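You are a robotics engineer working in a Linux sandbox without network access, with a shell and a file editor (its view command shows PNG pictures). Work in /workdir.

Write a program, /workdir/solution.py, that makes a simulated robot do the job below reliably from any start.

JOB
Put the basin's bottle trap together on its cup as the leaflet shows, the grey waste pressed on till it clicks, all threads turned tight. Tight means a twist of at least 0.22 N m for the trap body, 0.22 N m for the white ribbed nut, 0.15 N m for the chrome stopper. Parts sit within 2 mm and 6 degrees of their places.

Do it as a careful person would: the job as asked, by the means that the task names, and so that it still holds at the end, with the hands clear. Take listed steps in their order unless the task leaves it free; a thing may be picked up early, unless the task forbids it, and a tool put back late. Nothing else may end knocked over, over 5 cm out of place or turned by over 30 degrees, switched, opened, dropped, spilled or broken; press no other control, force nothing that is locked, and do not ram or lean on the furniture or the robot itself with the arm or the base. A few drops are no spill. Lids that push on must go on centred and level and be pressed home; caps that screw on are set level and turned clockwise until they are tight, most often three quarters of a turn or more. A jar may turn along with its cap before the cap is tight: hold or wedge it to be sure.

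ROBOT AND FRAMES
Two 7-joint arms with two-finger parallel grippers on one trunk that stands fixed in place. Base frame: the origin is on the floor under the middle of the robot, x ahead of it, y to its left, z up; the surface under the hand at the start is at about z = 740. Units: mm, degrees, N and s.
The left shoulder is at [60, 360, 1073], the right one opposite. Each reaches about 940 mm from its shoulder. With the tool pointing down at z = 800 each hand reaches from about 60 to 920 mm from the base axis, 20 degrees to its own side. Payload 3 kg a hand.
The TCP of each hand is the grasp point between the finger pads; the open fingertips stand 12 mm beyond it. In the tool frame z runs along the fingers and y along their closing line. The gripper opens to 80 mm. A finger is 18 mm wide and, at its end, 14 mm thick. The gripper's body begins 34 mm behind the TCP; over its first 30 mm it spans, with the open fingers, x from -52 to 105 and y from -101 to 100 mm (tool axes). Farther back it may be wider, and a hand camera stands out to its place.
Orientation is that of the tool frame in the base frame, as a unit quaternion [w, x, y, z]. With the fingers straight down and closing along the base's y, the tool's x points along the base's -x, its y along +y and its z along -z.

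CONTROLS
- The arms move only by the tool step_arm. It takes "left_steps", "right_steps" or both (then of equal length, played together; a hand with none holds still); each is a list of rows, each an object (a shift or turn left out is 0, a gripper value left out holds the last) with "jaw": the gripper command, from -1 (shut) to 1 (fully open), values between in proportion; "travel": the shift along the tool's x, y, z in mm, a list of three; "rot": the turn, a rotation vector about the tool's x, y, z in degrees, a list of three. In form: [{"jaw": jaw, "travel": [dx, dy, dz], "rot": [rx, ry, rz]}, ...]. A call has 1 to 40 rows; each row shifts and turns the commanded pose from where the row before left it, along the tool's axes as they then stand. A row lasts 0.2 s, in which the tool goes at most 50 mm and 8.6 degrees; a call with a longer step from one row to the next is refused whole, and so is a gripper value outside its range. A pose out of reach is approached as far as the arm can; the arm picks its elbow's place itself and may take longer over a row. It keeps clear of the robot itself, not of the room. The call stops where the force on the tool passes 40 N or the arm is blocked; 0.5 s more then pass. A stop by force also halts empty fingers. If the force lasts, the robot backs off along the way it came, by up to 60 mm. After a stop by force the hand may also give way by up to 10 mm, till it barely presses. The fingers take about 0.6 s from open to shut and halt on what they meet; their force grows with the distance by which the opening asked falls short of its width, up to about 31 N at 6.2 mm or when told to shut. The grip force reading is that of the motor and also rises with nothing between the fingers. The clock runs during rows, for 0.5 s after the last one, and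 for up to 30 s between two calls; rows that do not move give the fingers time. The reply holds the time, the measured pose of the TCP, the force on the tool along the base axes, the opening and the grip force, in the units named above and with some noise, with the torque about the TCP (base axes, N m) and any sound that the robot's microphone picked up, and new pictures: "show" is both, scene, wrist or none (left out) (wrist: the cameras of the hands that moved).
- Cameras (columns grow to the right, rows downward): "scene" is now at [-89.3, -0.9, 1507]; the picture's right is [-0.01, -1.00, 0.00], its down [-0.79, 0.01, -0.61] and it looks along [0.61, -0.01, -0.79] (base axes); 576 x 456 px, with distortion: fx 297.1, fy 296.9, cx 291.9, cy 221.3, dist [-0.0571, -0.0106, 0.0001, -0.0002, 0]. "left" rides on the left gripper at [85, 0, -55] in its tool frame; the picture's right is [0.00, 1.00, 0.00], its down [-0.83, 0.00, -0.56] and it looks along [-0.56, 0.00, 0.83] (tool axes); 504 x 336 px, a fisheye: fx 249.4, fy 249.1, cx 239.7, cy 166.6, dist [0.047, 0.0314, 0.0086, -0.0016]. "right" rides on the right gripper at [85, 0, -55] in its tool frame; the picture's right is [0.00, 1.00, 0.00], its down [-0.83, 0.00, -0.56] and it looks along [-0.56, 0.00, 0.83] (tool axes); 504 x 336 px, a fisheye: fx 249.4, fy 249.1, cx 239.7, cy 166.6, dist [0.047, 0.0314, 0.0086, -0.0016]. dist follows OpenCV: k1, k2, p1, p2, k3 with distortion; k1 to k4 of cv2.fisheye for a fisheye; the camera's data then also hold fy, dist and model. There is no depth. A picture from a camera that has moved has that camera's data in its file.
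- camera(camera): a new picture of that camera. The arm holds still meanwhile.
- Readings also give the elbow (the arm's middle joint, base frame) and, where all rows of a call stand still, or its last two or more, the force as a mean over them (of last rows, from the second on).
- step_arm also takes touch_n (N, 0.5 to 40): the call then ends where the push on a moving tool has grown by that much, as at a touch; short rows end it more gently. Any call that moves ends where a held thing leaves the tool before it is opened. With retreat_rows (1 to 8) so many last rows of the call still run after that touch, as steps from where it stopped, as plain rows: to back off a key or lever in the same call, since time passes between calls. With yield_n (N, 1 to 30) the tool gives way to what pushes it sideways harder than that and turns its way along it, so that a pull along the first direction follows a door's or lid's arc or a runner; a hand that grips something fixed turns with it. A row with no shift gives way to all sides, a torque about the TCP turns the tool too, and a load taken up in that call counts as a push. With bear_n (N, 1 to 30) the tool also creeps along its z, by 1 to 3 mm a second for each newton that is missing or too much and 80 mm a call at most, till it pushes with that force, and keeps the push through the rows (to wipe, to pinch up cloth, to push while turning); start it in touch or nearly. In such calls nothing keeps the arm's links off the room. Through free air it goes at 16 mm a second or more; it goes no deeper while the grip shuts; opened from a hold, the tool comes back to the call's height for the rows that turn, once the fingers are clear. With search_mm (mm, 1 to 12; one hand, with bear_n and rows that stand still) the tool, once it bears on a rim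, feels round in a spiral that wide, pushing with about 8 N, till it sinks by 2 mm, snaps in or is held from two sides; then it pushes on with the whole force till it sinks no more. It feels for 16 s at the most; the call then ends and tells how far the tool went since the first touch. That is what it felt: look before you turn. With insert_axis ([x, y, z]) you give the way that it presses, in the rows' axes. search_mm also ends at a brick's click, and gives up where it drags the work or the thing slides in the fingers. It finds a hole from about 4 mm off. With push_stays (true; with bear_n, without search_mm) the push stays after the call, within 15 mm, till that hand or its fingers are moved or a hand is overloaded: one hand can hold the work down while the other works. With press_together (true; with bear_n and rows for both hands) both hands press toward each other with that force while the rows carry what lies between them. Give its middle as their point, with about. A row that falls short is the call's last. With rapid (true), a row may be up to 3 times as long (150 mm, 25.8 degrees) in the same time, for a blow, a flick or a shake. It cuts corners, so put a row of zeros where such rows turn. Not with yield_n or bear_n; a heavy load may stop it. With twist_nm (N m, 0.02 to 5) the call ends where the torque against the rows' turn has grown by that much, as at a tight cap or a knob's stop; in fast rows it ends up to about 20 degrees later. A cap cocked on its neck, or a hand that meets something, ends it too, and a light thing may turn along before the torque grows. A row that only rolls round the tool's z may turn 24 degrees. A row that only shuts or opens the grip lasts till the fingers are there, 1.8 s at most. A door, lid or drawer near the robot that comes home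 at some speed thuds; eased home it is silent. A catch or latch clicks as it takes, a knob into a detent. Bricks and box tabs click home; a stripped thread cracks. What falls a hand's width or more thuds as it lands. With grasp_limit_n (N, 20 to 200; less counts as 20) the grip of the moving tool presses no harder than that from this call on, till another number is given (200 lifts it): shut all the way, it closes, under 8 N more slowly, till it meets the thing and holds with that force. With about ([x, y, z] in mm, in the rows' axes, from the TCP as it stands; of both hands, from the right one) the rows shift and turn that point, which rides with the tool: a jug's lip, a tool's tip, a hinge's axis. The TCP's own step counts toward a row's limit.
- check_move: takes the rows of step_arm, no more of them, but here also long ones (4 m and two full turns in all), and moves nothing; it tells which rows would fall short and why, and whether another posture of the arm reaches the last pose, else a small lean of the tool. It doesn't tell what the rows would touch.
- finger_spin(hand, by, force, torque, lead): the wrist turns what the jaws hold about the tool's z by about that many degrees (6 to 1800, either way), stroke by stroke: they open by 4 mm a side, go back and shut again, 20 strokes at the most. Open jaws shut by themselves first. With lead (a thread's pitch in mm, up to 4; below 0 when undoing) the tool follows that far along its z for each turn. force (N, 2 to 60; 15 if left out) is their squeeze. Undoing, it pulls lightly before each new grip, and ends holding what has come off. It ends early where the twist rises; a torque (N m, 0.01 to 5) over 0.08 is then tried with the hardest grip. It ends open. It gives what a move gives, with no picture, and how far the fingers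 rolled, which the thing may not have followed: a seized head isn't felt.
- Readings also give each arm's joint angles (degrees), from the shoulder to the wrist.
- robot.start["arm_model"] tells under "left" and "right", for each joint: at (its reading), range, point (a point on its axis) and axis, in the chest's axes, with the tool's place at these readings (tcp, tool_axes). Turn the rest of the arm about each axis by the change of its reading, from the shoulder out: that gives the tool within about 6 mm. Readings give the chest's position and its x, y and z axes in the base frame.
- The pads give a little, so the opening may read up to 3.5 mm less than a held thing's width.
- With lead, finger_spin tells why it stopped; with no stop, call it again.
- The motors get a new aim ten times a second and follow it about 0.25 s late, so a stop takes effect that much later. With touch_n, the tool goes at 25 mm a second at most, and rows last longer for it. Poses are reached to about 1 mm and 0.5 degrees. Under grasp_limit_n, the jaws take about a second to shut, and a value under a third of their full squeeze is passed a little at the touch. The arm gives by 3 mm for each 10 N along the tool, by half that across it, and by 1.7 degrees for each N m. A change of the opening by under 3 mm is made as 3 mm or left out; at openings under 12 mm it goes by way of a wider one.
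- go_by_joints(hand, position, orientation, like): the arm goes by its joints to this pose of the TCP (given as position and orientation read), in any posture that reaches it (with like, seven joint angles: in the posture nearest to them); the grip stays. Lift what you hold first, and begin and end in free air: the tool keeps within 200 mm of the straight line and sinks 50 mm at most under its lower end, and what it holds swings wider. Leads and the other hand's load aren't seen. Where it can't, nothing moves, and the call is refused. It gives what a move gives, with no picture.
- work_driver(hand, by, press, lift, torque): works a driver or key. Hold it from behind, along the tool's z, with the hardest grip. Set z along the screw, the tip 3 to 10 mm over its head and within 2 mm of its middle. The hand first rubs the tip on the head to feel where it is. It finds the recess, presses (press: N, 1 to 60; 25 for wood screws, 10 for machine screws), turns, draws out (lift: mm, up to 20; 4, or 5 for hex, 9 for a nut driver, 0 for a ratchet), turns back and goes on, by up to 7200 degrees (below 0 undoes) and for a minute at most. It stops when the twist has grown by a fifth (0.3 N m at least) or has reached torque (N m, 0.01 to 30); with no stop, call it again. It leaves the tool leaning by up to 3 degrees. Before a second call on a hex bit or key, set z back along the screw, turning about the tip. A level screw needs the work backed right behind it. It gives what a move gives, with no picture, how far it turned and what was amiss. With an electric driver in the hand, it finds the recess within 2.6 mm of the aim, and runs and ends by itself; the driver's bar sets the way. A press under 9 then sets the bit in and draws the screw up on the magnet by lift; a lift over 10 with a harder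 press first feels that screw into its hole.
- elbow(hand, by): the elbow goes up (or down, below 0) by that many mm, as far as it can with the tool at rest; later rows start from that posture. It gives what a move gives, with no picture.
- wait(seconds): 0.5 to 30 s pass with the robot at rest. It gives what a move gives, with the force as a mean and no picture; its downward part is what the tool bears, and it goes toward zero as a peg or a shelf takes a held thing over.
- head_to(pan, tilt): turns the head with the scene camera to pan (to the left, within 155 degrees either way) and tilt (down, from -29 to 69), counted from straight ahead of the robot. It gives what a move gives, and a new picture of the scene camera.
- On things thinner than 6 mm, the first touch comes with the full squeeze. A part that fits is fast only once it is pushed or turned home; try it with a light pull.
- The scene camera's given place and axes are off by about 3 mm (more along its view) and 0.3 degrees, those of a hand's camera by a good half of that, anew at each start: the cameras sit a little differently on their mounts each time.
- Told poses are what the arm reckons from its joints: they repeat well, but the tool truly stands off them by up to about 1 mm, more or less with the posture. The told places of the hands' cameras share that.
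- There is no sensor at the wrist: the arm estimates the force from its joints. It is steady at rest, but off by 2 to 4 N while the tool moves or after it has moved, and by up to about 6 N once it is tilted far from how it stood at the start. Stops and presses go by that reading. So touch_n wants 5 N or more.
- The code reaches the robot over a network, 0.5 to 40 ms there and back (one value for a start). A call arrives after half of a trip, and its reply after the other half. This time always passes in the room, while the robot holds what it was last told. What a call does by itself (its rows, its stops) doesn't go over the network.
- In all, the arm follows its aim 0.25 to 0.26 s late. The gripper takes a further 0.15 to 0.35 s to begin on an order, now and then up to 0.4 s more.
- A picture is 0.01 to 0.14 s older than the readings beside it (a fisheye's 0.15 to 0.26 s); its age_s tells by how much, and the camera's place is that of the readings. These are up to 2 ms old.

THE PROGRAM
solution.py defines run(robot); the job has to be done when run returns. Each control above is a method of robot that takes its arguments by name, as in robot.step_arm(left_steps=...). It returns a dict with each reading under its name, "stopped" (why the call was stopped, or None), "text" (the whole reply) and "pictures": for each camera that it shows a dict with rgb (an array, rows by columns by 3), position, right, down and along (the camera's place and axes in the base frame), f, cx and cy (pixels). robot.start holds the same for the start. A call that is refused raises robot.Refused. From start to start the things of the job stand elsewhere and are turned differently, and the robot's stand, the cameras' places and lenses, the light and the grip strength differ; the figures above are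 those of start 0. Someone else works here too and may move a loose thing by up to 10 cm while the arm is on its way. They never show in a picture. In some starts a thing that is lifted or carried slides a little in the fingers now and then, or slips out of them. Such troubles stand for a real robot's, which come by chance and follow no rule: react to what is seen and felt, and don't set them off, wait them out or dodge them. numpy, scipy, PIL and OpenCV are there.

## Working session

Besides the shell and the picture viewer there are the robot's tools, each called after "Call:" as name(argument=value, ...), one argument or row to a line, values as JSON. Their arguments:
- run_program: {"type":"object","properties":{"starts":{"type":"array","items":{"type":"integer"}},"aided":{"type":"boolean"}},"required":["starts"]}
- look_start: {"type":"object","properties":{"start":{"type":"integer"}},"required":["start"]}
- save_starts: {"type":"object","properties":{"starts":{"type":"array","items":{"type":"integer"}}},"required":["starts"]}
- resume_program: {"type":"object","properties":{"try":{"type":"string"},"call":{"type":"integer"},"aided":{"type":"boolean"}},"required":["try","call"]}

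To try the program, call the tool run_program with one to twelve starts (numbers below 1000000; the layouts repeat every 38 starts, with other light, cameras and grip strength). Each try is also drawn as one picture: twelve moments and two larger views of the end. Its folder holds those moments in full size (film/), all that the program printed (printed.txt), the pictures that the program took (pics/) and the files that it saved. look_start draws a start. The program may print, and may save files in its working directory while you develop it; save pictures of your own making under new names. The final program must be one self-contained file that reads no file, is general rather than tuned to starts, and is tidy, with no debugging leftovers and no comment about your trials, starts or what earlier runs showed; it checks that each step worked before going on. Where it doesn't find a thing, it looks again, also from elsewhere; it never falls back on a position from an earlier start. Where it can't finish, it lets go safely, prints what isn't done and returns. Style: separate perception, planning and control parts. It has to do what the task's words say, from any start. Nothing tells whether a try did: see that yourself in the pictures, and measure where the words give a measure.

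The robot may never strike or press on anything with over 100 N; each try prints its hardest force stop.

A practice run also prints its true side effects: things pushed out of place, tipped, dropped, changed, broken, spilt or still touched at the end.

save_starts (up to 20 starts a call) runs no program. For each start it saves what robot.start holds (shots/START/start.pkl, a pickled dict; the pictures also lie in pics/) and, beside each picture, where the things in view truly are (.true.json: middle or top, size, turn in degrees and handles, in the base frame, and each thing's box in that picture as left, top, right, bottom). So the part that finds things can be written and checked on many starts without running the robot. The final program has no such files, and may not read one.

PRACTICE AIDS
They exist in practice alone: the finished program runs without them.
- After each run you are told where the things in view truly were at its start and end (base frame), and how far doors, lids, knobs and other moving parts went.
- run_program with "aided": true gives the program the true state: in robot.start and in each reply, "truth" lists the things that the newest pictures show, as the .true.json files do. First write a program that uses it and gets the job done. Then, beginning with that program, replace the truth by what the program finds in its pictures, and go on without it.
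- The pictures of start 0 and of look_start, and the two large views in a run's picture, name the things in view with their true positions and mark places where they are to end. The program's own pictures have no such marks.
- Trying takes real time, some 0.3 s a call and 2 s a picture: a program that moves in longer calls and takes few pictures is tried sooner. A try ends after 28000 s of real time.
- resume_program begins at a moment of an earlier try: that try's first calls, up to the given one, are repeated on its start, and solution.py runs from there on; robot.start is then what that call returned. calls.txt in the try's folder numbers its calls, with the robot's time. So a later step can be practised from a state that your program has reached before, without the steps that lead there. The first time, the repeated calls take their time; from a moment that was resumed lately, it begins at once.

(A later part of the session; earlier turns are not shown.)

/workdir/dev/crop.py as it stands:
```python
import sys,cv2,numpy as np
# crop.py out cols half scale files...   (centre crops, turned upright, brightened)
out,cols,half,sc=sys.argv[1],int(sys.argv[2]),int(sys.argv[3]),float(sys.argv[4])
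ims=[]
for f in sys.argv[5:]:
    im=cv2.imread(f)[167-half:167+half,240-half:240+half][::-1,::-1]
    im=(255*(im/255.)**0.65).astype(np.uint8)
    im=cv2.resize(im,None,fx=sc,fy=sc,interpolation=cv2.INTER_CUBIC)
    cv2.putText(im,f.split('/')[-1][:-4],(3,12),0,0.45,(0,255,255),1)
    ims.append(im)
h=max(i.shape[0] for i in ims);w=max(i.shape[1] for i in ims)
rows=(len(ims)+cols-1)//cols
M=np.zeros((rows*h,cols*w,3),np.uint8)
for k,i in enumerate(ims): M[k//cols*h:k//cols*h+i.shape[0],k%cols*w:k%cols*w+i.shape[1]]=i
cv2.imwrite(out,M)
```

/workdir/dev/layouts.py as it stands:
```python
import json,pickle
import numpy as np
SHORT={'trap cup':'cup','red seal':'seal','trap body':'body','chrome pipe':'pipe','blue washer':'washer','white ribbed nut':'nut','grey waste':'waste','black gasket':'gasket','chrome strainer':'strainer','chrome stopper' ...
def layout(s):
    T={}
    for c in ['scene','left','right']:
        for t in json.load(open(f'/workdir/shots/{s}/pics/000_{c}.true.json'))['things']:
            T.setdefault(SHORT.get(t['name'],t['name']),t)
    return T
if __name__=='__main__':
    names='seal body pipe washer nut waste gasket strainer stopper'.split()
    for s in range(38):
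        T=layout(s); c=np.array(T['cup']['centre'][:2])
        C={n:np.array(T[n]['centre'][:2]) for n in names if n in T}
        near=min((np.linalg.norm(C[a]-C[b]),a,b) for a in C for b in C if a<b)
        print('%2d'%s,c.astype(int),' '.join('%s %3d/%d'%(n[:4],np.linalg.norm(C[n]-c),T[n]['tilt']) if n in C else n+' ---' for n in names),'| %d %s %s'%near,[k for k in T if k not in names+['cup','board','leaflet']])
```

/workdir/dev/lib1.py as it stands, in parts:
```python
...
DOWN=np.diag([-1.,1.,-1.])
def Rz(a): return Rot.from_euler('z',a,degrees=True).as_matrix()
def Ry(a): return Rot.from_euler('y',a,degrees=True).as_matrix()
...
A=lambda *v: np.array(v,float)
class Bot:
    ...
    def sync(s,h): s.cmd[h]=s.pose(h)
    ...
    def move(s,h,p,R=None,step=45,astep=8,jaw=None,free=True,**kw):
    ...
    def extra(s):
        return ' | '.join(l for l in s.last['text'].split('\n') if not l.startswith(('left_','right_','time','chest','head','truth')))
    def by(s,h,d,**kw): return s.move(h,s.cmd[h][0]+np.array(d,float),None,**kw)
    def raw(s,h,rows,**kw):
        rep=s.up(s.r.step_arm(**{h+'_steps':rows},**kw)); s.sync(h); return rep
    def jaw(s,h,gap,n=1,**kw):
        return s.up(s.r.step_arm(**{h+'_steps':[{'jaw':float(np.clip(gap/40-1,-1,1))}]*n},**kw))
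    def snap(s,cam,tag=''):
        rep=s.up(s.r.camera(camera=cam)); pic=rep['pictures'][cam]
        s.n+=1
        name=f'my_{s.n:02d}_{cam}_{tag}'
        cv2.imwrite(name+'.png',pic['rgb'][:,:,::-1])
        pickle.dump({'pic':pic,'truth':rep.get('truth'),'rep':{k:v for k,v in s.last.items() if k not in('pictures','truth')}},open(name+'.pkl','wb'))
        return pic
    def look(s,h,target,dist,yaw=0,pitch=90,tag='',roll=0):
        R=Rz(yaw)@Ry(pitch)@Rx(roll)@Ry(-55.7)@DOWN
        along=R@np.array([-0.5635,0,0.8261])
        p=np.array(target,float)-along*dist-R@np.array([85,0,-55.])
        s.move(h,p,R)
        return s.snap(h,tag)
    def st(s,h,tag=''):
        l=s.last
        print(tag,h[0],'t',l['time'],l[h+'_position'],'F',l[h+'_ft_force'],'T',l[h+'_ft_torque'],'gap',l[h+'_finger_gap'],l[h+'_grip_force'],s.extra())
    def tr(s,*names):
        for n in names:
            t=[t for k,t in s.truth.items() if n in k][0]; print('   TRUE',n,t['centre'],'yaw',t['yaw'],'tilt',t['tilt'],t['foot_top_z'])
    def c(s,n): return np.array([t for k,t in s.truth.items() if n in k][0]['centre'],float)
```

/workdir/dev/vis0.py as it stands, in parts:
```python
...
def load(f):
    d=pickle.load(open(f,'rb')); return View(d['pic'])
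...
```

Call:
resume_program(
  try="runs/025_start0",
  call=335,
  aided=true,
)

```text
start 0: the program ran to its end; ended at 500 s after 84 calls; force stops 0; side effects: trap plug is still touched; picture: runs/026_start0/film.png
truly, at the start (base frame, mm): trap cup middle [539.0, -2.0, 776.0], turned -110.0 degrees; red seal middle [440.0, 163.0, 760.0], turned -84.0 degrees; chrome pipe middle [354.0, 48.0, 786.0], turned 3.0 degrees; blue washer middle [464.0, -305.0, 754.0], turned 38.0 degrees; black gasket middle [619.0, -231.0, 761.0], turned -84.0 degrees; chrome strainer middle [579.0, 98.0, 756.0], turned 99.0 degrees; trap body middle [421.0, 367.0, 767.0], turned 9.0 degrees; white ribbed nut middle [466.0, 247.0, 761.0], turned -176.0 degrees; grey waste middle [638.0, -52.0, 775.0], turned -110.0 degrees; chrome stopper middle [529.0, -144.0, 762.0], turned 76.0 degrees; trap leaflet middle [854.0, -34.0, 873.0], turned -85.0 degrees; trap parts board middle [524.0, 21.0, 749.0], turned -84.0 degrees
truly, at the end (base frame, mm): trap cup middle [541.0, 4.0, 776.0], turned -51.0 degrees; red seal middle [542.0, 4.0, 789.0], turned -26.0 degrees; chrome pipe middle [540.0, 2.0, 877.0], turned -91.0 degrees; black gasket middle [540.0, 1.0, 939.0], turned -111.0 degrees; chrome strainer middle [539.0, 1.0, 940.0], turned 130.0 degrees; trap body middle [546.0, 17.0, 834.0], turned 68.0 degrees; white ribbed nut middle [540.0, 2.0, 877.0], turned 86.0 degrees; grey waste middle [540.0, 2.0, 930.0], turned -136.0 degrees; chrome stopper middle [539.0, 1.0, 960.0], turned -82.0 degrees; trap parts board middle [524.0, 21.0, 749.0], turned -84.0 degrees; trap leaflet middle [854.0, -34.0, 873.0], turned -85.0 degrees
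 0 [750.0, 802.0]
turn [542.0, -1.1, 971.6] F [-0.8, 3.3, 5.8] Tz 0.05 gap 35.4 30.5 [" right joints allow a turn about the tool's z of: "]
   TRUE stopper [542.0, -1.0, 963.0] yaw -122.0 tilt 0 [951.0, 975.0]
   TRUE waste [542.0, -1.0, 930.0] yaw -118.0 tilt 0 [905.0, 955.0]
   TRUE cup [540.0, 0.0, 776.0] yaw -33.0 tilt 0 [750.0, 802.0]
turn [541.9, -0.9, 971.0] F [-0.6, 1.2, 7.8] Tz 0.03 gap 35.2 30.9 []
   TRUE stopper [544.0, -1.0, 963.0] yaw 98.0 tilt 1 [950.0, 975.0]
   TRUE waste [543.0, -1.0, 930.0] yaw -119.0 tilt 1 [905.0, 956.0]
   TRUE cup [541.0, 0.0, 776.0] yaw -34.0 tilt 1 [750.0, 803.0]
turn [541.9, -0.5, 970.5] F [-1.0, 0.8, 6.8] Tz 0.0 gap 35.2 31.9 []
   TRUE stopper [541.0, -2.0, 962.0] yaw -22.0 tilt 1 [950.0, 975.0]
   TRUE waste [541.0, -2.0, 930.0] yaw -124.0 tilt 1 [905.0, 956.0]
   TRUE cup [542.0, 1.0, 776.0] yaw -38.0 tilt 1 [750.0, 803.0]
turn [541.4, 0.3, 969.1] F [-0.7, 3.5, 8.8] Tz -0.05 gap 35.2 31.2 []
   TRUE stopper [543.0, 0.0, 961.0] yaw -162.0 tilt 0 [949.0, 974.0]
   TRUE waste [543.0, 0.0, 930.0] yaw -126.0 tilt 0 [905.0, 955.0]
   TRUE cup [543.0, 1.0, 776.0] yaw -41.0 tilt 0 [750.0, 802.0]
turn [542.3, -0.6, 968.7] F [1.9, 2.3, 7.6] Tz 0.01 gap 35.2 31.0 []
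   TRUE stopper [541.0, -2.0, 961.0] yaw 78.0 tilt 1 [949.0, 974.0]
   TRUE waste [541.0, -2.0, 930.0] yaw -127.0 tilt 1 [905.0, 956.0]
   TRUE cup [543.0, 0.0, 776.0] yaw -41.0 tilt 1 [750.0, 803.0]
turn [541.4, -0.5, 967.9] F [-0.6, 4.0, 6.9] Tz -0.11 gap 35.2 30.7 []
   TRUE stopper [545.0, -1.0, 961.0] yaw -62.0 tilt 1 [948.0, 974.0]
   TRUE waste [544.0, 0.0, 931.0] yaw -127.0 tilt 1 [905.0, 956.0]
   TRUE cup [541.0, 2.0, 776.0] yaw -42.0 tilt 1 [750.0, 803.0]
turn [541.7, -0.0, 967.5] F [0.2, 2.3, 7.4] Tz -0.11 gap 35.2 31.0 []
   TRUE stopper [540.0, -3.0, 961.0] yaw 178.0 tilt 1 [948.0, 973.0]
   TRUE waste [540.0, -2.0, 931.0] yaw -132.0 tilt 1 [905.0, 956.0]
   TRUE cup [542.0, 1.0, 776.0] yaw -47.0 tilt 1 [750.0, 803.0]
turn [541.5, 0.4, 965.8] F [0.2, 2.7, 8.0] Tz 0.09 gap 35.2 30.7 []
   TRUE stopper [546.0, 0.0, 960.0] yaw 38.0 tilt 1 [948.0, 973.0]
   TRUE waste [545.0, 1.0, 931.0] yaw -133.0 tilt 1 [905.0, 956.0]
   TRUE cup [542.0, 3.0, 776.0] yaw -48.0 tilt 1 [750.0, 803.0]
turn [541.3, -0.4, 965.8] F [0.2, 1.9, 9.0] Tz -0.01 gap 35.2 30.5 []
   TRUE stopper [539.0, -4.0, 960.0] yaw -82.0 tilt 2 [947.0, 973.0]
   TRUE waste [540.0, -3.0, 931.0] yaw -137.0 tilt 2 [905.0, 957.0]
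   TRUE cup [543.0, 2.0, 777.0] yaw -51.0 tilt 2 [750.0, 804.0]
```

```bash
cd /workdir && cat runs/026_start0/printed.txt | cut -c1-200
```

```text
near [538.9, -2.1, 954.4] F [-0.9, 0.6, 0.1] Tz -0.06 gap 54.1 19.3 []
   TRUE gasket [542.0, -2.0, 945.0] yaw -84.0 tilt 0 [942.0, 948.0]
   TRUE waste [542.0, -2.0, 930.0] yaw -109.0 tilt 0 [905.0, 955.0]
STOPPED stopped in row 9 (right hand): the force on the tool changed by as much as was asked; the commanded pose now lies on the row's line, as far along as the tool got
touch [539.3, -2.0, 949.4] F [1.4, 1.1, -1.5] Tz -0.07 gap 54.1 19.5 [' stopped in row 9 (right hand): the force on the t']
   TRUE gasket [543.0, -2.0, 940.0] yaw -84.0 tilt 0 [937.0, 943.0]
   TRUE waste [542.0, -2.0, 930.0] yaw -109.0 tilt 0 [905.0, 955.0]
open [539.3, -2.0, 949.4] F [1.5, 1.2, -1.0] Tz -0.06 gap 66.2 0.1 []
   TRUE gasket [543.0, -2.0, 940.0] yaw -84.0 tilt 0 [937.0, 943.0]
   TRUE gasket [543.0, -2.0, 940.0] yaw -84.0 tilt 0 [937.0, 943.0]
   TRUE waste [542.0, -2.0, 930.0] yaw -109.0 tilt 0 [905.0, 955.0]
 r t 410.9 [579.4, 99.1, 765.3] F [0.9, -0.5, -0.1] T [-0.05, 0.09, -0.04] gap 55.0 31.1 taken
   TRUE strainer [580.0, 97.0, 756.0] yaw 98.0 tilt 1 [750.0, 763.0]
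near [542.0, -2.0, 971.0] F [1.3, -0.1, 0.0] Tz -0.07 gap 55.0 31.3 []
   TRUE strainer [543.0, -3.0, 962.0] yaw 158.0 tilt 1 [956.0, 968.0]
   TRUE waste [542.0, -2.0, 930.0] yaw -109.0 tilt 0 [905.0, 955.0]
STOPPED stopped in row 12 (right hand): the force on the tool changed by as much as was asked; the commanded pose now lies on the row's line, as far along as the tool got
touch [541.1, -0.8, 953.9] F [-0.3, 0.6, -0.4] Tz 0.01 gap 55.0 31.4 [' stopped in row 12 (right hand): the force on the ']
   TRUE strainer [543.0, -2.0, 945.0] yaw 158.0 tilt 1 [938.0, 951.0]
off [540.8, -0.9, 1013.5] F [-0.4, 1.3, -1.2] Tz -0.09 gap 72.2 0.0 []
   TRUE strainer [541.0, -2.0, 939.0] yaw 158.0 tilt 3 [932.0, 947.0]
   TRUE gasket [542.0, -2.0, 938.0] yaw -84.0 tilt 3 [934.0, 943.0]
   TRUE waste [542.0, -2.0, 930.0] yaw -109.0 tilt 0 [905.0, 955.0]
 r t 434.6 [528.4, -143.5, 772.2] F [0.1, 1.0, -1.1] T [-0.22, -0.03, -0.09] gap 35.2 31.1 taken
OFF 1.6 0.4 right joints allow a turn about the tool's z of: [210.0, -150.0]
near [542.0, -1.2, 983.7] F [-0.1, 0.8, -1.3] Tz 0.02 gap 35.2 30.5 []
   TRUE stopper [542.0, -1.0, 974.0] yaw 76.0 tilt 0 [961.0, 986.0]
   TRUE waste [542.0, -2.0, 930.0] yaw -109.0 tilt 0 [905.0, 955.0]
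STOPPED stopped in row 8 (right hand): the force on the tool changed by as much as was asked; the commanded pose now lies on the row's line, as far along as the tool got
touch [542.5, -1.7, 973.7] F [0.2, 2.3, -0.6] Tz -0.05 gap 35.2 31.1 [' stopped in row 8 (right hand): the force on the t']
   TRUE stopper [542.0, -2.0, 964.0] yaw 76.0 tilt 0 [951.0, 976.0]
turn [542.2, -1.5, 973.1] F [0.0, 0.5, 7.9] Tz -0.03 gap 35.2 31.0 []
   TRUE stopper [542.0, -2.0, 963.0] yaw -64.0 tilt 0 [951.0, 975.0]
   TRUE waste [542.0, -2.0, 930.0] yaw -110.0 tilt 0 [905.0, 955.0]
   TRUE cup [543.0, -2.0, 776.0] yaw -25.0 tilt 0 [750.0, 802.0]
turn [542.0, -1.1, 971.6] F [-0.8, 3.3, 5.8] Tz 0.05 gap 35.4 30.5 [" right joints allow a turn about the tool's z of: "]
   TRUE stopper [542.0, -1.0, 963.0] yaw -122.0 tilt 0 [951.0, 975.0]
   TRUE waste [542.0, -1.0, 930.0] yaw -118.0 tilt 0 [905.0, 955.0]
   TRUE cup [540.0, 0.0, 776.0] yaw -33.0 tilt 0 [750.0, 802.0]
turn [541.9, -0.9, 971.0] F [-0.6, 1.2, 7.8] Tz 0.03 gap 35.2 30.9 []
   TRUE stopper [544.0, -1.0, 963.0] yaw 98.0 tilt 1 [950.0, 975.0]
   TRUE waste [543.0, -1.0, 930.0] yaw -119.0 tilt 1 [905.0, 956.0]
   TRUE cup [541.0, 0.0, 776.0] yaw -34.0 tilt 1 [750.0, 803.0]
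turn [541.9, -0.5, 970.5] F [-1.0, 0.8, 6.8] Tz 0.0 gap 35.2 31.9 []
   TRUE stopper [541.0, -2.0, 962.0] yaw -22.0 tilt 1 [950.0, 975.0]
   TRUE waste [541.0, -2.0, 930.0] yaw -124.0 tilt 1 [905.0, 956.0]
   TRUE cup [542.0, 1.0, 776.0] yaw -38.0 tilt 1 [750.0, 803.0]
turn [541.4, 0.3, 969.1] F [-0.7, 3.5, 8.8] Tz -0.05 gap 35.2 31.2 []
   TRUE stopper [543.0, 0.0, 961.0] yaw -162.0 tilt 0 [949.0, 974.0]
   TRUE waste [543.0, 0.0, 930.0] yaw -126.0 tilt 0 [905.0, 955.0]
   TRUE cup [543.0, 1.0, 776.0] yaw -41.0 tilt 0 [750.0, 802.0]
turn [542.3, -0.6, 968.7] F [1.9, 2.3, 7.6] Tz 0.01 gap 35.2 31.0 []
   TRUE stopper [541.0, -2.0, 961.0] yaw 78.0 tilt 1 [949.0, 974.0]
   TRUE waste [541.0, -2.0, 930.0] yaw -127.0 tilt 1 [905.0, 956.0]
   TRUE cup [543.0, 0.0, 776.0] yaw -41.0 tilt 1 [750.0, 803.0]
turn [541.4, -0.5, 967.9] F [-0.6, 4.0, 6.9] Tz -0.11 gap 35.2 30.7 []
   TRUE stopper [545.0, -1.0, 961.0] yaw -62.0 tilt 1 [948.0, 974.0]
   TRUE waste [544.0, 0.0, 931.0] yaw -127.0 tilt 1 [905.0, 956.0]
   TRUE cup [541.0, 2.0, 776.0] yaw -42.0 tilt 1 [750.0, 803.0]
turn [541.7, -0.0, 967.5] F [0.2, 2.3, 7.4] Tz -0.11 gap 35.2 31.0 []
   TRUE stopper [540.0, -3.0, 961.0] yaw 178.0 tilt 1 [948.0, 973.0]
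   TRUE waste [540.0, -2.0, 931.0] yaw -132.0 tilt 1 [905.0, 956.0]
   TRUE cup [542.0, 1.0, 776.0] yaw -47.0 tilt 1 [750.0, 803.0]
turn [541.5, 0.4, 965.8] F [0.2, 2.7, 8.0] Tz 0.09 gap 35.2 30.7 []
   TRUE stopper [546.0, 0.0, 960.0] yaw 38.0 tilt 1 [948.0, 973.0]
   TRUE waste [545.0, 1.0, 931.0] yaw -133.0 tilt 1 [905.0, 956.0]
   TRUE cup [542.0, 3.0, 776.0] yaw -48.0 tilt 1 [750.0, 803.0]
turn [541.3, -0.4, 965.8] F [0.2, 1.9, 9.0] Tz -0.01 gap 35.2 30.5 []
   TRUE stopper [539.0, -4.0, 960.0] yaw -82.0 tilt 2 [947.0, 973.0]
   TRUE waste [540.0, -3.0, 931.0] yaw -137.0 tilt 2 [905.0, 957.0]
   TRUE cup [543.0, 2.0, 777.0] yaw -51.0 tilt 2 [750.0, 804.0]
```

```bash
cd /workdir && tail -86 runs/026_start0/calls.txt | tr '\n' ';'; python - <<'E'
import sys; sys.path.insert(0,'dev')
from layouts import *
S={}
for s in range(38):
    for n,t in layout(s).items(): S.setdefault(n,set()).add(tuple(t['size']))
print(S)
print([pickle.load(open(f'shots/{s}/start.pkl','rb'))['chest position'] for s in range(6)])
E
cat > dev/e21.py <<'E'
def run(robot):
    b=Bot(robot); h='right'; o='left'
    def f(tag,*names):
        l=b.last; ex=[e[:50] for e in b.extra().split('|')[1:]] ; b.snap(o,tag); T=b.truth
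        print(tag,l[h+'_position'],'F',l[h+'_ft_force'],'Tz',l[h+'_ft_torque'][2],'gap',l[h+'_finger_gap'],l[h+'_grip_force'],ex); b.tr(*names)
    cup=A(542,-2,750)
    b.by(h,[-4,0,0],step=1); f('near','gasket','waste'); b.snap(h,'near')
    b.by(h,[0,0,-12],step=1,touch_n=5); f('touch','gasket','waste'); b.snap(h,'touch')
    for F in (5,10,15,20): b.raw(h,[{}]*8,bear_n=F); f('bear','gasket','waste')
    b.raw(h,[{}]*8,bear_n=1); b.jaw(h,66); b.sync(h); f('open','gasket'); b.by(h,[0,0,30]); b.snap(h,'open'); b.tr('gasket','waste')
    b.by(h,[0,-250,100])
    for pitch,dist in((15,130),(3,130),(40,120)):
        b.look(o,cup+[0,0,185],dist,yaw=-80,pitch=pitch,tag='side')
E
cat dev/lib1.py dev/kin0.py dev/e21.py > solution.py
```

```text
334 390.1 s step_arm;335 392.5 s step_arm;336 393.8 s step_arm;337 393.8 s camera;338 393.8 s camera;339 396.0 s step_arm;340 396.0 s camera;341 396.1 s camera;342 397.0 s step_arm;343 397.0 s camera;344 397.9 s step_arm;345 397.9 s camera;346 400.0 s step_arm;347 401.9 s step_arm;348 404.7 s step_arm;349 407.2 s step_arm;350 409.3 s step_arm;351 410.9 s step_arm;352 410.9 s camera;353 412.4 s step_arm;354 413.9 s step_arm;355 416.1 s step_arm;356 418.0 s step_arm;357 419.8 s step_arm;358 419.8 s camera;359 420.8 s step_arm;360 420.8 s camera;361 423.7 s step_arm;362 423.7 s camera;363 423.7 s camera;364 424.9 s step_arm;365 425.8 s step_arm;366 425.8 s camera;367 425.8 s camera;368 429.1 s step_arm;369 430.4 s step_arm;370 432.9 s step_arm;371 434.6 s step_arm;372 434.6 s camera;373 436.7 s step_arm;374 438.2 s step_arm;375 439.7 s step_arm;376 439.7 s camera;377 439.7 s camera;378 441.8 s step_arm;379 441.8 s camera;380 444.2 s step_arm;381 444.2 s camera;382 445.5 s step_arm;383 445.5 s camera;384 447.2 s step_arm;385 448.3 s step_arm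;386 451.4 s step_arm;387 453.1 s step_arm;388 455.2 s step_arm;389 455.3 s camera;390 457.2 s step_arm;391 457.2 s camera;392 459.0 s step_arm;393 459.9 s step_arm;394 463.0 s step_arm;395 464.5 s step_arm;396 466.6 s step_arm;397 466.7 s camera;398 468.8 s step_arm;399 468.8 s camera;400 470.6 s step_arm;401 471.5 s step_arm;402 474.6 s step_arm;403 476.2 s step_arm;404 478.4 s step_arm;405 478.4 s camera;406 480.4 s step_arm;407 480.4 s camera;408 482.1 s step_arm;409 483.2 s step_arm;410 486.3 s step_arm;411 488.0 s step_arm;412 490.2 s step_arm;413 490.2 s camera;414 492.1 s step_arm;415 492.1 s camera;416 493.9 s step_arm;417 495.0 s step_arm;418 498.1 s step_arm;419 499.7 s step_arm;{'cup': {(54.0, 54.0, 52.0)}, 'seal': {(54.0, 54.0, 5.0)}, 'pipe': {(31.0, 31.0, 92.0)}, 'washer': {(40.0, 40.0, 9.0)}, 'gasket': {(55.0, 55.0, 6.0)}, 'strainer': {(54.0, 54.0, 12.0)}, 'body': {(85.0, 55.0, 84.0)}, 'nut': {(50.0, 50.0, 22.0)}, 'waste': {(55.0, 55.0, 50.0)}, 'stopper': {(37.0, 37.0, 24.0)}, 'leaflet': {(420.0, 193.0, 265.0)}, 'board': {(660.0, 280.0, 18.0)}}
[[-0.2, 0.1, 1072.9], [0.0, 0.1, 1073.1], [-0.1, 0.0, 1072.8], [-0.3, 0.1, 1073.0], [0.1, -0.1, 1072.8], [0.1, 0.1, 1072.9]]
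```

Call:
resume_program(
  try="runs/025_start0",
  call=335,
  aided=true,
)

```text
start 0: the program ran to its end; ended at 414 s after 26 calls; force stops 0; side effects: none; picture: runs/027_start0/film.png
truly, at the start (base frame, mm): trap cup middle [539.0, -2.0, 776.0], turned -110.0 degrees; red seal middle [440.0, 163.0, 760.0], turned -84.0 degrees; chrome pipe middle [354.0, 48.0, 786.0], turned 3.0 degrees; blue washer middle [464.0, -305.0, 754.0], turned 38.0 degrees; black gasket middle [619.0, -231.0, 761.0], turned -84.0 degrees; chrome strainer middle [579.0, 98.0, 756.0], turned 99.0 degrees; trap body middle [421.0, 367.0, 767.0], turned 9.0 degrees; white ribbed nut middle [466.0, 247.0, 761.0], turned -176.0 degrees; grey waste middle [638.0, -52.0, 775.0], turned -110.0 degrees; chrome stopper middle [529.0, -144.0, 762.0], turned 76.0 degrees; trap leaflet middle [854.0, -34.0, 873.0], turned -85.0 degrees; trap parts board middle [524.0, 21.0, 749.0], turned -84.0 degrees
truly, at the end (base frame, mm): trap cup middle [542.0, -1.0, 776.0], turned -24.0 degrees; red seal middle [543.0, -1.0, 788.0], turned 1.0 degrees; chrome pipe middle [542.0, -2.0, 877.0], turned -64.0 degrees; black gasket middle [543.0, -1.0, 937.0], turned -84.0 degrees; chrome strainer middle [579.0, 98.0, 756.0], turned 99.0 degrees; trap body middle [541.0, 14.0, 833.0], turned 96.0 degrees; white ribbed nut middle [542.0, -1.0, 877.0], turned 113.0 degrees; grey waste middle [542.0, -1.0, 930.0], turned -109.0 degrees; chrome stopper middle [530.0, -144.0, 762.0], turned 76.0 degrees; trap parts board middle [524.0, 21.0, 749.0], turned -84.0 degrees; trap leaflet middle [854.0, -34.0, 873.0], turned -85.0 degrees
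near [538.9, -2.1, 954.4] F [-0.9, 0.6, 0.1] Tz -0.06 gap 54.1 19.3 []
   TRUE gasket [542.0, -2.0, 945.0] yaw -84.0 tilt 0 [942.0, 948.0]
   TRUE waste [542.0, -2.0, 930.0] yaw -109.0 tilt 0 [905.0, 955.0]
STOPPED stopped in row 10 (right hand): the force on the tool changed by as much as was asked; the commanded pose now lies on the row's line, as far along as the tool got
touch [539.8, -1.7, 948.7] F [0.6, 2.3, -0.6] Tz -0.02 gap 54.1 19.5 [' stopped in row 10 (right hand): the force on the ']
   TRUE gasket [543.0, -1.0, 939.0] yaw -84.0 tilt 0 [936.0, 942.0]
   TRUE waste [542.0, -1.0, 930.0] yaw -109.0 tilt 0 [905.0, 955.0]
bear [539.6, -1.9, 948.5] F [0.2, 2.0, 5.0] Tz -0.06 gap 54.1 19.5 []
   TRUE gasket [543.0, -1.0, 939.0] yaw -84.0 tilt 0 [936.0, 942.0]
   TRUE waste [542.0, -2.0, 930.0] yaw -109.0 tilt 0 [905.0, 955.0]
bear [539.7, -1.6, 946.6] F [-0.7, 0.2, 10.7] Tz 0.0 gap 54.1 19.8 []
   TRUE gasket [543.0, -1.0, 937.0] yaw -84.0 tilt 0 [934.0, 940.0]
   TRUE waste [542.0, -2.0, 930.0] yaw -109.0 tilt 0 [905.0, 955.0]
bear [539.8, -1.5, 946.5] F [-1.1, 0.1, 15.2] Tz -0.01 gap 54.1 19.2 []
   TRUE gasket [543.0, -1.0, 937.0] yaw -84.0 tilt 0 [934.0, 940.0]
   TRUE waste [542.0, -1.0, 930.0] yaw -109.0 tilt 0 [905.0, 955.0]
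bear [540.9, -1.2, 946.7] F [0.2, -1.3, 18.6] Tz 0.04 gap 54.1 19.7 []
   TRUE gasket [544.0, -1.0, 937.0] yaw -84.0 tilt 0 [934.0, 940.0]
   TRUE waste [543.0, -1.0, 930.0] yaw -109.0 tilt 0 [905.0, 955.0]
open [539.2, -1.9, 945.7] F [0.9, 0.8, -1.3] Tz 0.06 gap 66.2 0.0 []
   TRUE gasket [543.0, -1.0, 937.0] yaw -84.0 tilt 0 [934.0, 940.0]
   TRUE gasket [543.0, -1.0, 937.0] yaw -84.0 tilt 0 [934.0, 940.0]
   TRUE waste [542.0, -1.0, 930.0] yaw -109.0 tilt 0 [905.0, 955.0]
OFF 2.0 0.1 right joints allow a turn about the tool's z of: [110.0, -220.0]
```

```bash
cd /workdir && ls runs/027_start0/*side*.png; python dev/crop.py v.png 3 80 4 runs/027_start0/*side*.png; tail -3 runs/027_start0/calls.txt
```

```text
runs/027_start0/my_11_left_side.png
runs/027_start0/my_12_left_side.png
runs/027_start0/my_13_left_side.png
359 412.8 s camera
360 414.3 s step_arm
361 414.3 s camera
```

View /workdir/v.png

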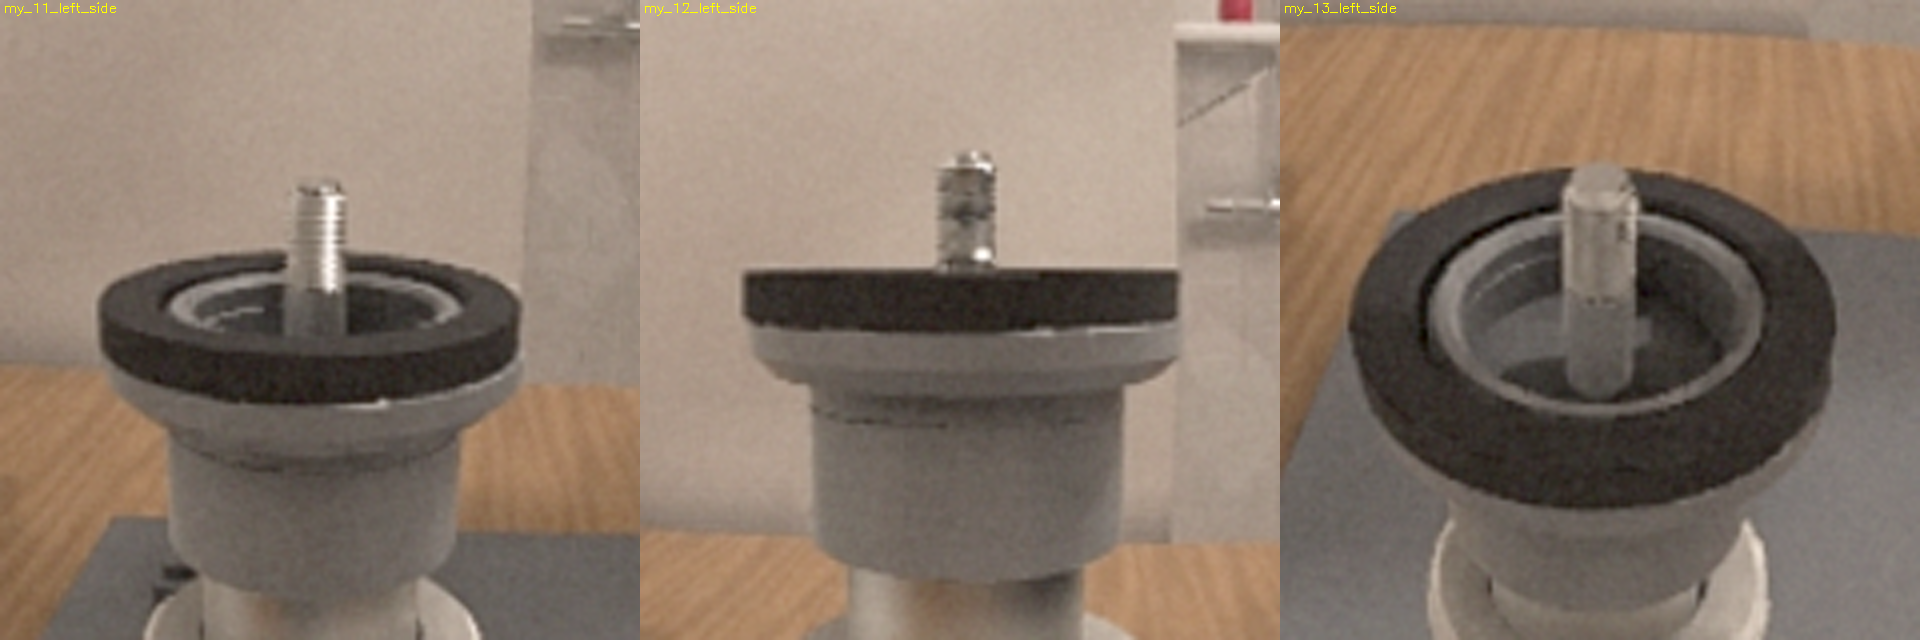

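```bash
cd /workdir && cat > dev/e22.py <<'E'
def run(robot):
    b=Bot(robot); h='right'; o='left'
    def f(tag,*names):
        l=b.last; ex=[e[:50] for e in b.extra().split('|')[1:] if 'joints' not in e] ; b.snap(o,tag); T=b.truth
        print(tag,l[h+'_position'],'F',l[h+'_ft_force'],'Tz',l[h+'_ft_torque'][2],'gap',l[h+'_finger_gap'],ex,' '.join('%s %s y%d t%d'%(n,b.c(n),[t for k,t in T.items() if n in k][0]['yaw'],[t for k,t in T.items() if n in k][0]['tilt']) for n in names))
    cup=A(542.3,-1.3,750)
    b.by(o,[0,100,30]); b.look(o,cup+[0,0,185],310,yaw=-80,pitch=20,tag='side')
    p=A(579,98,0); b.by(o,[0,150,50])
    b.move(h,p+[0,60,1020],Rz(-45)@DOWN,jaw=68)
    Rg=Rz(-90)@Ry(-15)@DOWN
    b.move(h,p+[0,60,1020],Rg)
    g=p+[0,2,765.5]
    b.move(h,g-Rg[:,2]*120,step=25); b.move(h,g,step=15); b.jaw(h,0,grasp_limit_n=200); b.snap(h,'at'); b.st(h); b.tr('strainer')
    b.by(h,-Rg[:,2]*120,step=25); b.move(h,p+[0,50,1020],step=30); b.move(h,cup+[0,0,260],Rz(60)@Rg,step=30); b.move(h,cup+[0,0,220],step=6); b.by(o,[0,-120,-50]); f('near','strainer','waste')
    b.by(h,[*(b.c('waste')-b.c('strainer'))[:2],0],step=1); b.snap(h,'near')
    b.by(h,[0,0,-30],step=2,touch_n=6); f('touch','strainer'); b.snap(h,'touch')
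    b.jaw(h,72); b.sync(h); b.by(h,[0,0,60]); f('off','strainer','gasket','waste'); b.snap(h,'off')
    cup[:2]=b.c('waste')[:2]; p=A(529.5,-144,0)
    b.move(h,p+[0,0,1010],Rz(75)@DOWN); b.jaw(h,52); b.move(h,p+[0,0,773],step=25); b.jaw(h,0); b.snap(h,'at'); b.st(h)
    b.move(h,p+[0,0,1010],step=30); b.move(h,cup+[0,0,260],Rz(75)@DOWN,step=30); b.move(h,cup+[0,0,233],step=6); f('near','stopper','waste'); b.snap(h,'near')
    b.by(h,[0,0,-30],step=2,touch_n=6); f('touch','stopper')
    for k in range(9):
        b.raw(h,[{'rot':[0,0,20]}]*13,bear_n=8); f('turn','stopper','cup','strainer')
        b.raw(h,[{}]*6,bear_n=1); b.jaw(h,48); b.raw(h,[{'rot':[0,0,-20]}]*13); f('open','stopper'); b.snap(h,'open')
        b.move(h,b.c('stopper')+[0,0,10],step=2,free=False); b.jaw(h,0)
E
cat dev/lib1.py dev/kin0.py dev/e22.py > solution.py
```

```text
(no output)
```

Call:
resume_program(
  try="runs/027_start0",
  call=361,
  aided=true,
)

```text
start 0: the program ran to its end; ended at 569 s after 118 calls; force stops 0; side effects: trap plug is still touched; picture: runs/028_start0/film.png
truly, at the start (base frame, mm): trap cup middle [539.0, -2.0, 776.0], turned -110.0 degrees; red seal middle [440.0, 163.0, 760.0], turned -84.0 degrees; chrome pipe middle [354.0, 48.0, 786.0], turned 3.0 degrees; blue washer middle [464.0, -305.0, 754.0], turned 38.0 degrees; black gasket middle [619.0, -231.0, 761.0], turned -84.0 degrees; chrome strainer middle [579.0, 98.0, 756.0], turned 99.0 degrees; trap body middle [421.0, 367.0, 767.0], turned 9.0 degrees; white ribbed nut middle [466.0, 247.0, 761.0], turned -176.0 degrees; grey waste middle [638.0, -52.0, 775.0], turned -110.0 degrees; chrome stopper middle [529.0, -144.0, 762.0], turned 76.0 degrees; trap leaflet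 middle [854.0, -34.0, 873.0], turned -85.0 degrees; trap parts board middle [524.0, 21.0, 749.0], turned -84.0 degrees
truly, at the end (base frame, mm): trap cup middle [538.0, 9.0, 776.0], turned -131.0 degrees; red seal middle [539.0, 9.0, 789.0], turned -106.0 degrees; chrome pipe middle [538.0, 9.0, 877.0], turned -171.0 degrees; black gasket middle [538.0, 8.0, 937.0], turned 169.0 degrees; chrome strainer middle [539.0, 9.0, 938.0], turned 48.0 degrees; trap body middle [553.0, 6.0, 833.0], turned -12.0 degrees; white ribbed nut middle [538.0, 9.0, 877.0], turned 6.0 degrees; grey waste middle [538.0, 9.0, 930.0], turned 143.0 degrees; chrome stopper middle [538.0, 9.0, 956.0], turned -39.0 degrees; trap parts board middle [524.0, 21.0, 749.0], turned -84.0 degrees; trap leaflet middle [854.0, -34.0, 873.0], turned -85.0 degrees
long as the tool got
touch [541.8, -0.3, 974.0] F [-0.1, 0.8, 0.0] Tz 0.08 gap 35.2 [' stopped in row 7 (right hand): the force on the t'] stopper [542.  -1. 964.] y76 t1
turn [540.5, 1.0, 972.6] F [-0.4, 2.2, 6.0] Tz -0.04 gap 35.2 [] stopper [541.   2. 963.] y-122 t1 cup [540.   4. 776.] y-38 t1 strainer [541.   2. 938.] y141 t1
open [542.0, -0.5, 972.4] F [0.3, 1.0, -1.1] Tz -0.05 gap 48.4 [] stopper [542.   0. 963.] y-122 t0
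turn [542.3, 0.6, 971.3] F [-0.8, 1.1, 6.4] Tz -0.01 gap 35.2 [] stopper [542.   1. 962.] y-22 t0 cup [542.   0. 776.] y-39 t0 strainer [542.   1. 938.] y140 t0
open [542.4, 0.4, 970.6] F [-0.4, 0.1, -0.6] Tz -0.07 gap 48.2 [] stopper [542.  -1. 962.] y-22 t0
turn [541.9, -0.4, 970.9] F [0.4, 0.3, 6.4] Tz -0.03 gap 35.2 [] stopper [542.   0. 961.] y78 t0 cup [542.  -1. 776.] y-40 t0 strainer [542.   0. 938.] y139 t0
open [542.1, -1.0, 969.5] F [0.3, 1.7, -2.1] Tz -0.08 gap 48.2 [] stopper [542.  -1. 961.] y78 t0
turn [542.0, -0.7, 969.8] F [-0.9, 0.6, 8.6] Tz 0.0 gap 35.2 [] stopper [542.  -1. 960.] y178 t0 cup [542.  -1. 776.] y-41 t0 strainer [542.  -1. 938.] y139 t0
open [541.8, -0.9, 969.2] F [0.7, 0.3, -1.7] Tz -0.04 gap 48.4 [] stopper [540.   1. 960.] y178 t0
turn [540.2, 1.2, 969.2] F [-0.3, -0.7, 6.5] Tz -0.03 gap 35.2 [] stopper [540.   2. 959.] y-81 t0 cup [540.   1. 776.] y-42 t0 strainer [541.   2. 938.] y138 t0
open [539.6, 1.1, 967.7] F [0.3, 0.3, -0.4] Tz -0.17 gap 48.2 [] stopper [540.   1. 959.] y-81 t0
turn [540.7, 0.3, 967.6] F [-0.8, 0.7, 7.6] Tz -0.04 gap 35.2 [] stopper [541.   1. 958.] y19 t0 cup [540.   1. 776.] y-42 t0 strainer [541.   1. 938.] y137 t0
open [539.9, 0.4, 966.0] F [1.6, 1.1, -1.6] Tz -0.01 gap 48.4 [] stopper [539.   4. 958.] y19 t0
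turn [539.1, 5.0, 966.9] F [-1.6, 1.7, 8.0] Tz -0.08 gap 35.2 [] stopper [539.   5. 957.] y119 t0 cup [539.   5. 776.] y-44 t0 strainer [539.   5. 938.] y135 t0
open [538.8, 4.2, 966.2] F [0.8, 1.5, -1.1] Tz -0.02 gap 48.2 [] stopper [538.   6. 958.] y119 t0
turn [539.3, 6.0, 967.2] F [-0.7, 0.0, 8.8] Tz -0.05 gap 35.2 [] stopper [539.   6. 957.] y-140 t0 cup [539.   6. 776.] y-45 t0 strainer [540.   7. 938.] y135 t0
open [538.6, 6.1, 966.4] F [0.5, 2.0, 0.2] Tz 0.03 gap 48.4 [] stopper [537.   9. 957.] y-140 t0
turn [537.9, 9.3, 966.2] F [1.8, 0.2, 8.1] Tz -0.1 gap 35.2 [] stopper [538.  10. 956.] y-39 t0 cup [539.   9. 776.] y-131 t0 strainer [539.   9. 938.] y48 t0
open [536.7, 9.3, 965.3] F [1.3, 1.7, -2.0] Tz 0.0 gap 48.2 [] stopper [538.   9. 956.] y-39 t0
```

```bash
cd /workdir && cat runs/028_start0/printed.txt | cut -c1-220
```

```text
OFF 2.2 0.3 left joints allow a turn about the tool's z of: [100.0, -240.0]
OFF 2.1 0.4 right joints allow a turn about the tool's z of: [0.0, -340.0]
 r t 428.9 [579.5, 99.0, 765.0] F [1.0, -0.3, -0.9] T [-0.04, 0.11, -0.07] gap 55.0 31.2 taken
   TRUE strainer [580.0, 97.0, 756.0] yaw 98.0 tilt 0 [750.0, 762.0]
OFF 1.6 0.2 left joints allow a turn about the tool's z of: [100.0, -230.0]
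near [542.9, -1.7, 970.2] F [-1.0, 0.5, -2.0] Tz -0.08 gap 55.0 [] strainer [545.  -3. 961.] y158 t1 waste [542.  -1. 930.] y-109 t0
STOPPED stopped in row 11 (right hand): the force on the tool changed by as much as was asked; the commanded pose now lies on the row's line, as far along as the tool got
touch [540.3, 0.3, 952.5] F [0.8, 0.7, 0.9] Tz -0.11 gap 55.0 [' stopped in row 11 (right hand): the force on the '] strainer [542.  -1. 944.] y158 t1
off [539.8, 0.1, 1013.3] F [-0.8, 1.1, 0.0] Tz -0.13 gap 72.2 [] strainer [542.  -2. 938.] y158 t0 gasket [543.  -1. 937.] y-84 t0 waste [542.  -1. 930.] y-109 t0
 r t 453.1 [529.0, -143.7, 772.2] F [0.8, 0.8, -0.1] T [-0.12, 0.08, -0.03] gap 35.2 30.8 taken
near [542.3, -0.2, 983.1] F [0.3, 1.2, -1.3] Tz 0.05 gap 35.2 [] stopper [542.  -1. 973.] y76 t1 waste [542.  -1. 930.] y-109 t0
STOPPED stopped in row 7 (right hand): the force on the tool changed by as much as was asked; the commanded pose now lies on the row's line, as far along as the tool got
touch [541.8, -0.3, 974.0] F [-0.1, 0.8, 0.0] Tz 0.08 gap 35.2 [' stopped in row 7 (right hand): the force on the t'] stopper [542.  -1. 964.] y76 t1
turn [540.5, 1.0, 972.6] F [-0.4, 2.2, 6.0] Tz -0.04 gap 35.2 [] stopper [541.   2. 963.] y-122 t1 cup [540.   4. 776.] y-38 t1 strainer [541.   2. 938.] y141 t1
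open [542.0, -0.5, 972.4] F [0.3, 1.0, -1.1] Tz -0.05 gap 48.4 [] stopper [542.   0. 963.] y-122 t0
turn [542.3, 0.6, 971.3] F [-0.8, 1.1, 6.4] Tz -0.01 gap 35.2 [] stopper [542.   1. 962.] y-22 t0 cup [542.   0. 776.] y-39 t0 strainer [542.   1. 938.] y140 t0
open [542.4, 0.4, 970.6] F [-0.4, 0.1, -0.6] Tz -0.07 gap 48.2 [] stopper [542.  -1. 962.] y-22 t0
turn [541.9, -0.4, 970.9] F [0.4, 0.3, 6.4] Tz -0.03 gap 35.2 [] stopper [542.   0. 961.] y78 t0 cup [542.  -1. 776.] y-40 t0 strainer [542.   0. 938.] y139 t0
open [542.1, -1.0, 969.5] F [0.3, 1.7, -2.1] Tz -0.08 gap 48.2 [] stopper [542.  -1. 961.] y78 t0
turn [542.0, -0.7, 969.8] F [-0.9, 0.6, 8.6] Tz 0.0 gap 35.2 [] stopper [542.  -1. 960.] y178 t0 cup [542.  -1. 776.] y-41 t0 strainer [542.  -1. 938.] y139 t0
open [541.8, -0.9, 969.2] F [0.7, 0.3, -1.7] Tz -0.04 gap 48.4 [] stopper [540.   1. 960.] y178 t0
turn [540.2, 1.2, 969.2] F [-0.3, -0.7, 6.5] Tz -0.03 gap 35.2 [] stopper [540.   2. 959.] y-81 t0 cup [540.   1. 776.] y-42 t0 strainer [541.   2. 938.] y138 t0
open [539.6, 1.1, 967.7] F [0.3, 0.3, -0.4] Tz -0.17 gap 48.2 [] stopper [540.   1. 959.] y-81 t0
turn [540.7, 0.3, 967.6] F [-0.8, 0.7, 7.6] Tz -0.04 gap 35.2 [] stopper [541.   1. 958.] y19 t0 cup [540.   1. 776.] y-42 t0 strainer [541.   1. 938.] y137 t0
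open [539.9, 0.4, 966.0] F [1.6, 1.1, -1.6] Tz -0.01 gap 48.4 [] stopper [539.   4. 958.] y19 t0
turn [539.1, 5.0, 966.9] F [-1.6, 1.7, 8.0] Tz -0.08 gap 35.2 [] stopper [539.   5. 957.] y119 t0 cup [539.   5. 776.] y-44 t0 strainer [539.   5. 938.] y135 t0
open [538.8, 4.2, 966.2] F [0.8, 1.5, -1.1] Tz -0.02 gap 48.2 [] stopper [538.   6. 958.] y119 t0
turn [539.3, 6.0, 967.2] F [-0.7, 0.0, 8.8] Tz -0.05 gap 35.2 [] stopper [539.   6. 957.] y-140 t0 cup [539.   6. 776.] y-45 t0 strainer [540.   7. 938.] y135 t0
open [538.6, 6.1, 966.4] F [0.5, 2.0, 0.2] Tz 0.03 gap 48.4 [] stopper [537.   9. 957.] y-140 t0
turn [537.9, 9.3, 966.2] F [1.8, 0.2, 8.1] Tz -0.1 gap 35.2 [] stopper [538.  10. 956.] y-39 t0 cup [539.   9. 776.] y-131 t0 strainer [539.   9. 938.] y48 t0
open [536.7, 9.3, 965.3] F [1.3, 1.7, -2.0] Tz 0.0 gap 48.2 [] stopper [538.   9. 956.] y-39 t0
```

```bash
cd /workdir && tail -2 runs/028_start0/calls.txt; cat > dev/e23.py <<'E'
def run(robot):
    b=Bot(robot); h='right'; o='left'
    def f(tag,*names):
        l=b.last; ex=[e[:50] for e in b.extra().split('|')[1:] if 'joints' not in e] ; b.snap(o,tag); T=b.truth
        Y=lambda n:[t for k,t in T.items() if n in k][0]['yaw']
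        print(tag,l[h+'_position'],'F',l[h+'_ft_force'],'Tz',l[h+'_ft_torque'][2],ex,'cup',b.c('cup'),Y('cup'),' '.join('%s %d'%(n,(Y(n)-Y('cup'))%360) for n in ('body','nut','pipe','waste','stopper')))
    f('start')
    for F in (8,15,22,30):
        b.raw(h,[{}]*10,bear_n=F); f('still %d'%F)
        for k in range(3): b.raw(h,[{'rot':[0,0,3]}]*4+[{}]*3,bear_n=F); f('turn')
    b.raw(h,[{}]*8,bear_n=1); f('rel'); b.jaw(h,50); f('open'); b.sync(h); b.by(h,[0,0,80]); f('off'); b.tr('cup','seal','body','pipe','nut','waste','gasket','strainer','stopper')
E
cat dev/lib1.py dev/kin0.py dev/e23.py > solution.py
```

```text
478 567.0 s step_arm
479 568.8 s step_arm
```

Call:
resume_program(
  try="runs/028_start0",
  call=479,
  aided=true,
)

```text
start 0: the program ran to its end; ended at 606 s after 39 calls; force stops 0; side effects: none; picture: runs/029_start0/film.png
truly, at the start (base frame, mm): trap cup middle [539.0, -2.0, 776.0], turned -110.0 degrees; red seal middle [440.0, 163.0, 760.0], turned -84.0 degrees; chrome pipe middle [354.0, 48.0, 786.0], turned 3.0 degrees; blue washer middle [464.0, -305.0, 754.0], turned 38.0 degrees; black gasket middle [619.0, -231.0, 761.0], turned -84.0 degrees; chrome strainer middle [579.0, 98.0, 756.0], turned 99.0 degrees; trap body middle [421.0, 367.0, 767.0], turned 9.0 degrees; white ribbed nut middle [466.0, 247.0, 761.0], turned -176.0 degrees; grey waste middle [638.0, -52.0, 775.0], turned -110.0 degrees; chrome stopper middle [529.0, -144.0, 762.0], turned 76.0 degrees; trap leaflet middle [854.0, -34.0, 873.0], turned -85.0 degrees; trap parts board middle [524.0, 21.0, 749.0], turned -84.0 degrees
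truly, at the end (base frame, mm): trap cup middle [540.0, 9.0, 776.0], turned 116.0 degrees; red seal middle [539.0, 9.0, 788.0], turned 141.0 degrees; chrome pipe middle [540.0, 9.0, 877.0], turned 76.0 degrees; black gasket middle [539.0, 10.0, 937.0], turned 55.0 degrees; chrome strainer middle [540.0, 9.0, 938.0], turned -66.0 degrees; trap body middle [531.0, -3.0, 833.0], turned -126.0 degrees; white ribbed nut middle [540.0, 9.0, 877.0], turned -108.0 degrees; grey waste middle [540.0, 9.0, 930.0], turned 30.0 degrees; chrome stopper middle [540.0, 9.0, 956.0], turned -161.0 degrees; trap parts board middle [524.0, 21.0, 749.0], turned -84.0 degrees; trap leaflet middle [854.0, -34.0, 873.0], turned -85.0 degrees
] cup [539.   9. 776.] -167.0 body 120 nut 137 pipe 321 waste 275 stopper 92
turn [539.3, 9.7, 965.0] F [-0.2, 0.2, 16.6] Tz 0.03 [] cup [539.  10. 776.] -175.0 body 120 nut 137 pipe 321 waste 275 stopper 89
turn [539.5, 8.7, 964.8] F [1.5, 0.9, 13.4] Tz -0.01 [] cup [540.   9. 776.] 174.0 body 119 nut 137 pipe 320 waste 274 stopper 88
turn [538.8, 9.2, 964.7] F [-0.7, 1.4, 15.1] Tz 0.03 [] cup [538.   9. 776.] 162.0 body 119 nut 137 pipe 321 waste 275 stopper 89
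still 22 [538.9, 9.1, 964.7] F [-0.9, 1.4, 23.7] Tz -0.02 [] cup [538.   9. 776.] 162.0 body 119 nut 137 pipe 321 waste 275 stopper 88
turn [539.9, 9.7, 963.7] F [0.6, 2.3, 21.2] Tz 0.01 [] cup [540.  10. 776.] 155.0 body 120 nut 137 pipe 321 waste 275 stopper 87
turn [540.0, 8.8, 963.4] F [0.4, 1.8, 21.8] Tz 0.06 [] cup [540.   9. 776.] 144.0 body 119 nut 137 pipe 320 waste 274 stopper 87
turn [539.5, 9.6, 962.3] F [0.6, 1.3, 21.4] Tz 0.02 [] cup [539.  10. 776.] 137.0 body 119 nut 137 pipe 320 waste 274 stopper 84
still 30 [539.8, 9.5, 962.1] F [-0.3, 0.8, 29.9] Tz 0.01 [] cup [539.  10. 776.] 137.0 body 119 nut 137 pipe 320 waste 274 stopper 84
turn [540.2, 9.5, 957.7] F [-2.7, 1.5, 31.7] Tz -0.03 [] cup [540.  10. 776.] 135.0 body 119 nut 137 pipe 320 waste 274 stopper 84
turn [540.6, 8.8, 956.2] F [0.4, -0.2, 29.9] Tz 0.15 [] cup [541.   9. 776.] 127.0 body 119 nut 137 pipe 320 waste 274 stopper 84
turn [540.6, 9.3, 956.2] F [-0.7, -0.3, 29.4] Tz -0.01 [] cup [540.   9. 776.] 116.0 body 119 nut 136 pipe 320 waste 274 stopper 83
rel [538.6, 9.3, 956.7] F [1.3, 0.0, 2.3] Tz -0.09 [] cup [540.   9. 776.] 116.0 body 118 nut 136 pipe 320 waste 274 stopper 83
open [538.7, 9.3, 956.3] F [0.4, 0.4, 1.8] Tz -0.07 [] cup [540.   9. 776.] 116.0 body 118 nut 136 pipe 320 waste 274 stopper 83
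off [537.9, 8.5, 1036.1] F [-0.1, 0.8, -2.5] Tz -0.03 [] cup [540.   9. 776.] 116.0 body 118 nut 136 pipe 320 waste 274 stopper 83
   TRUE cup [540.0, 9.0, 776.0] yaw 116.0 tilt 0 [750.0, 802.0]
   TRUE seal [539.0, 9.0, 788.0] yaw 141.0 tilt 0 [786.0, 791.0]
   TRUE body [531.0, -3.0, 833.0] yaw -126.0 tilt 0 [791.0, 875.0]
   TRUE pipe [540.0, 9.0, 877.0] yaw 76.0 tilt 0 [831.0, 923.0]
   TRUE nut [540.0, 9.0, 877.0] yaw -108.0 tilt 0 [866.0, 888.0]
   TRUE waste [540.0, 9.0, 930.0] yaw 30.0 tilt 0 [905.0, 955.0]
   TRUE gasket [539.0, 10.0, 937.0] yaw 55.0 tilt 0 [934.0, 940.0]
   TRUE strainer [540.0, 9.0, 938.0] yaw -66.0 tilt 0 [932.0, 944.0]
   TRUE stopper [540.0, 9.0, 956.0] yaw -161.0 tilt 0 [944.0, 968.0]
```

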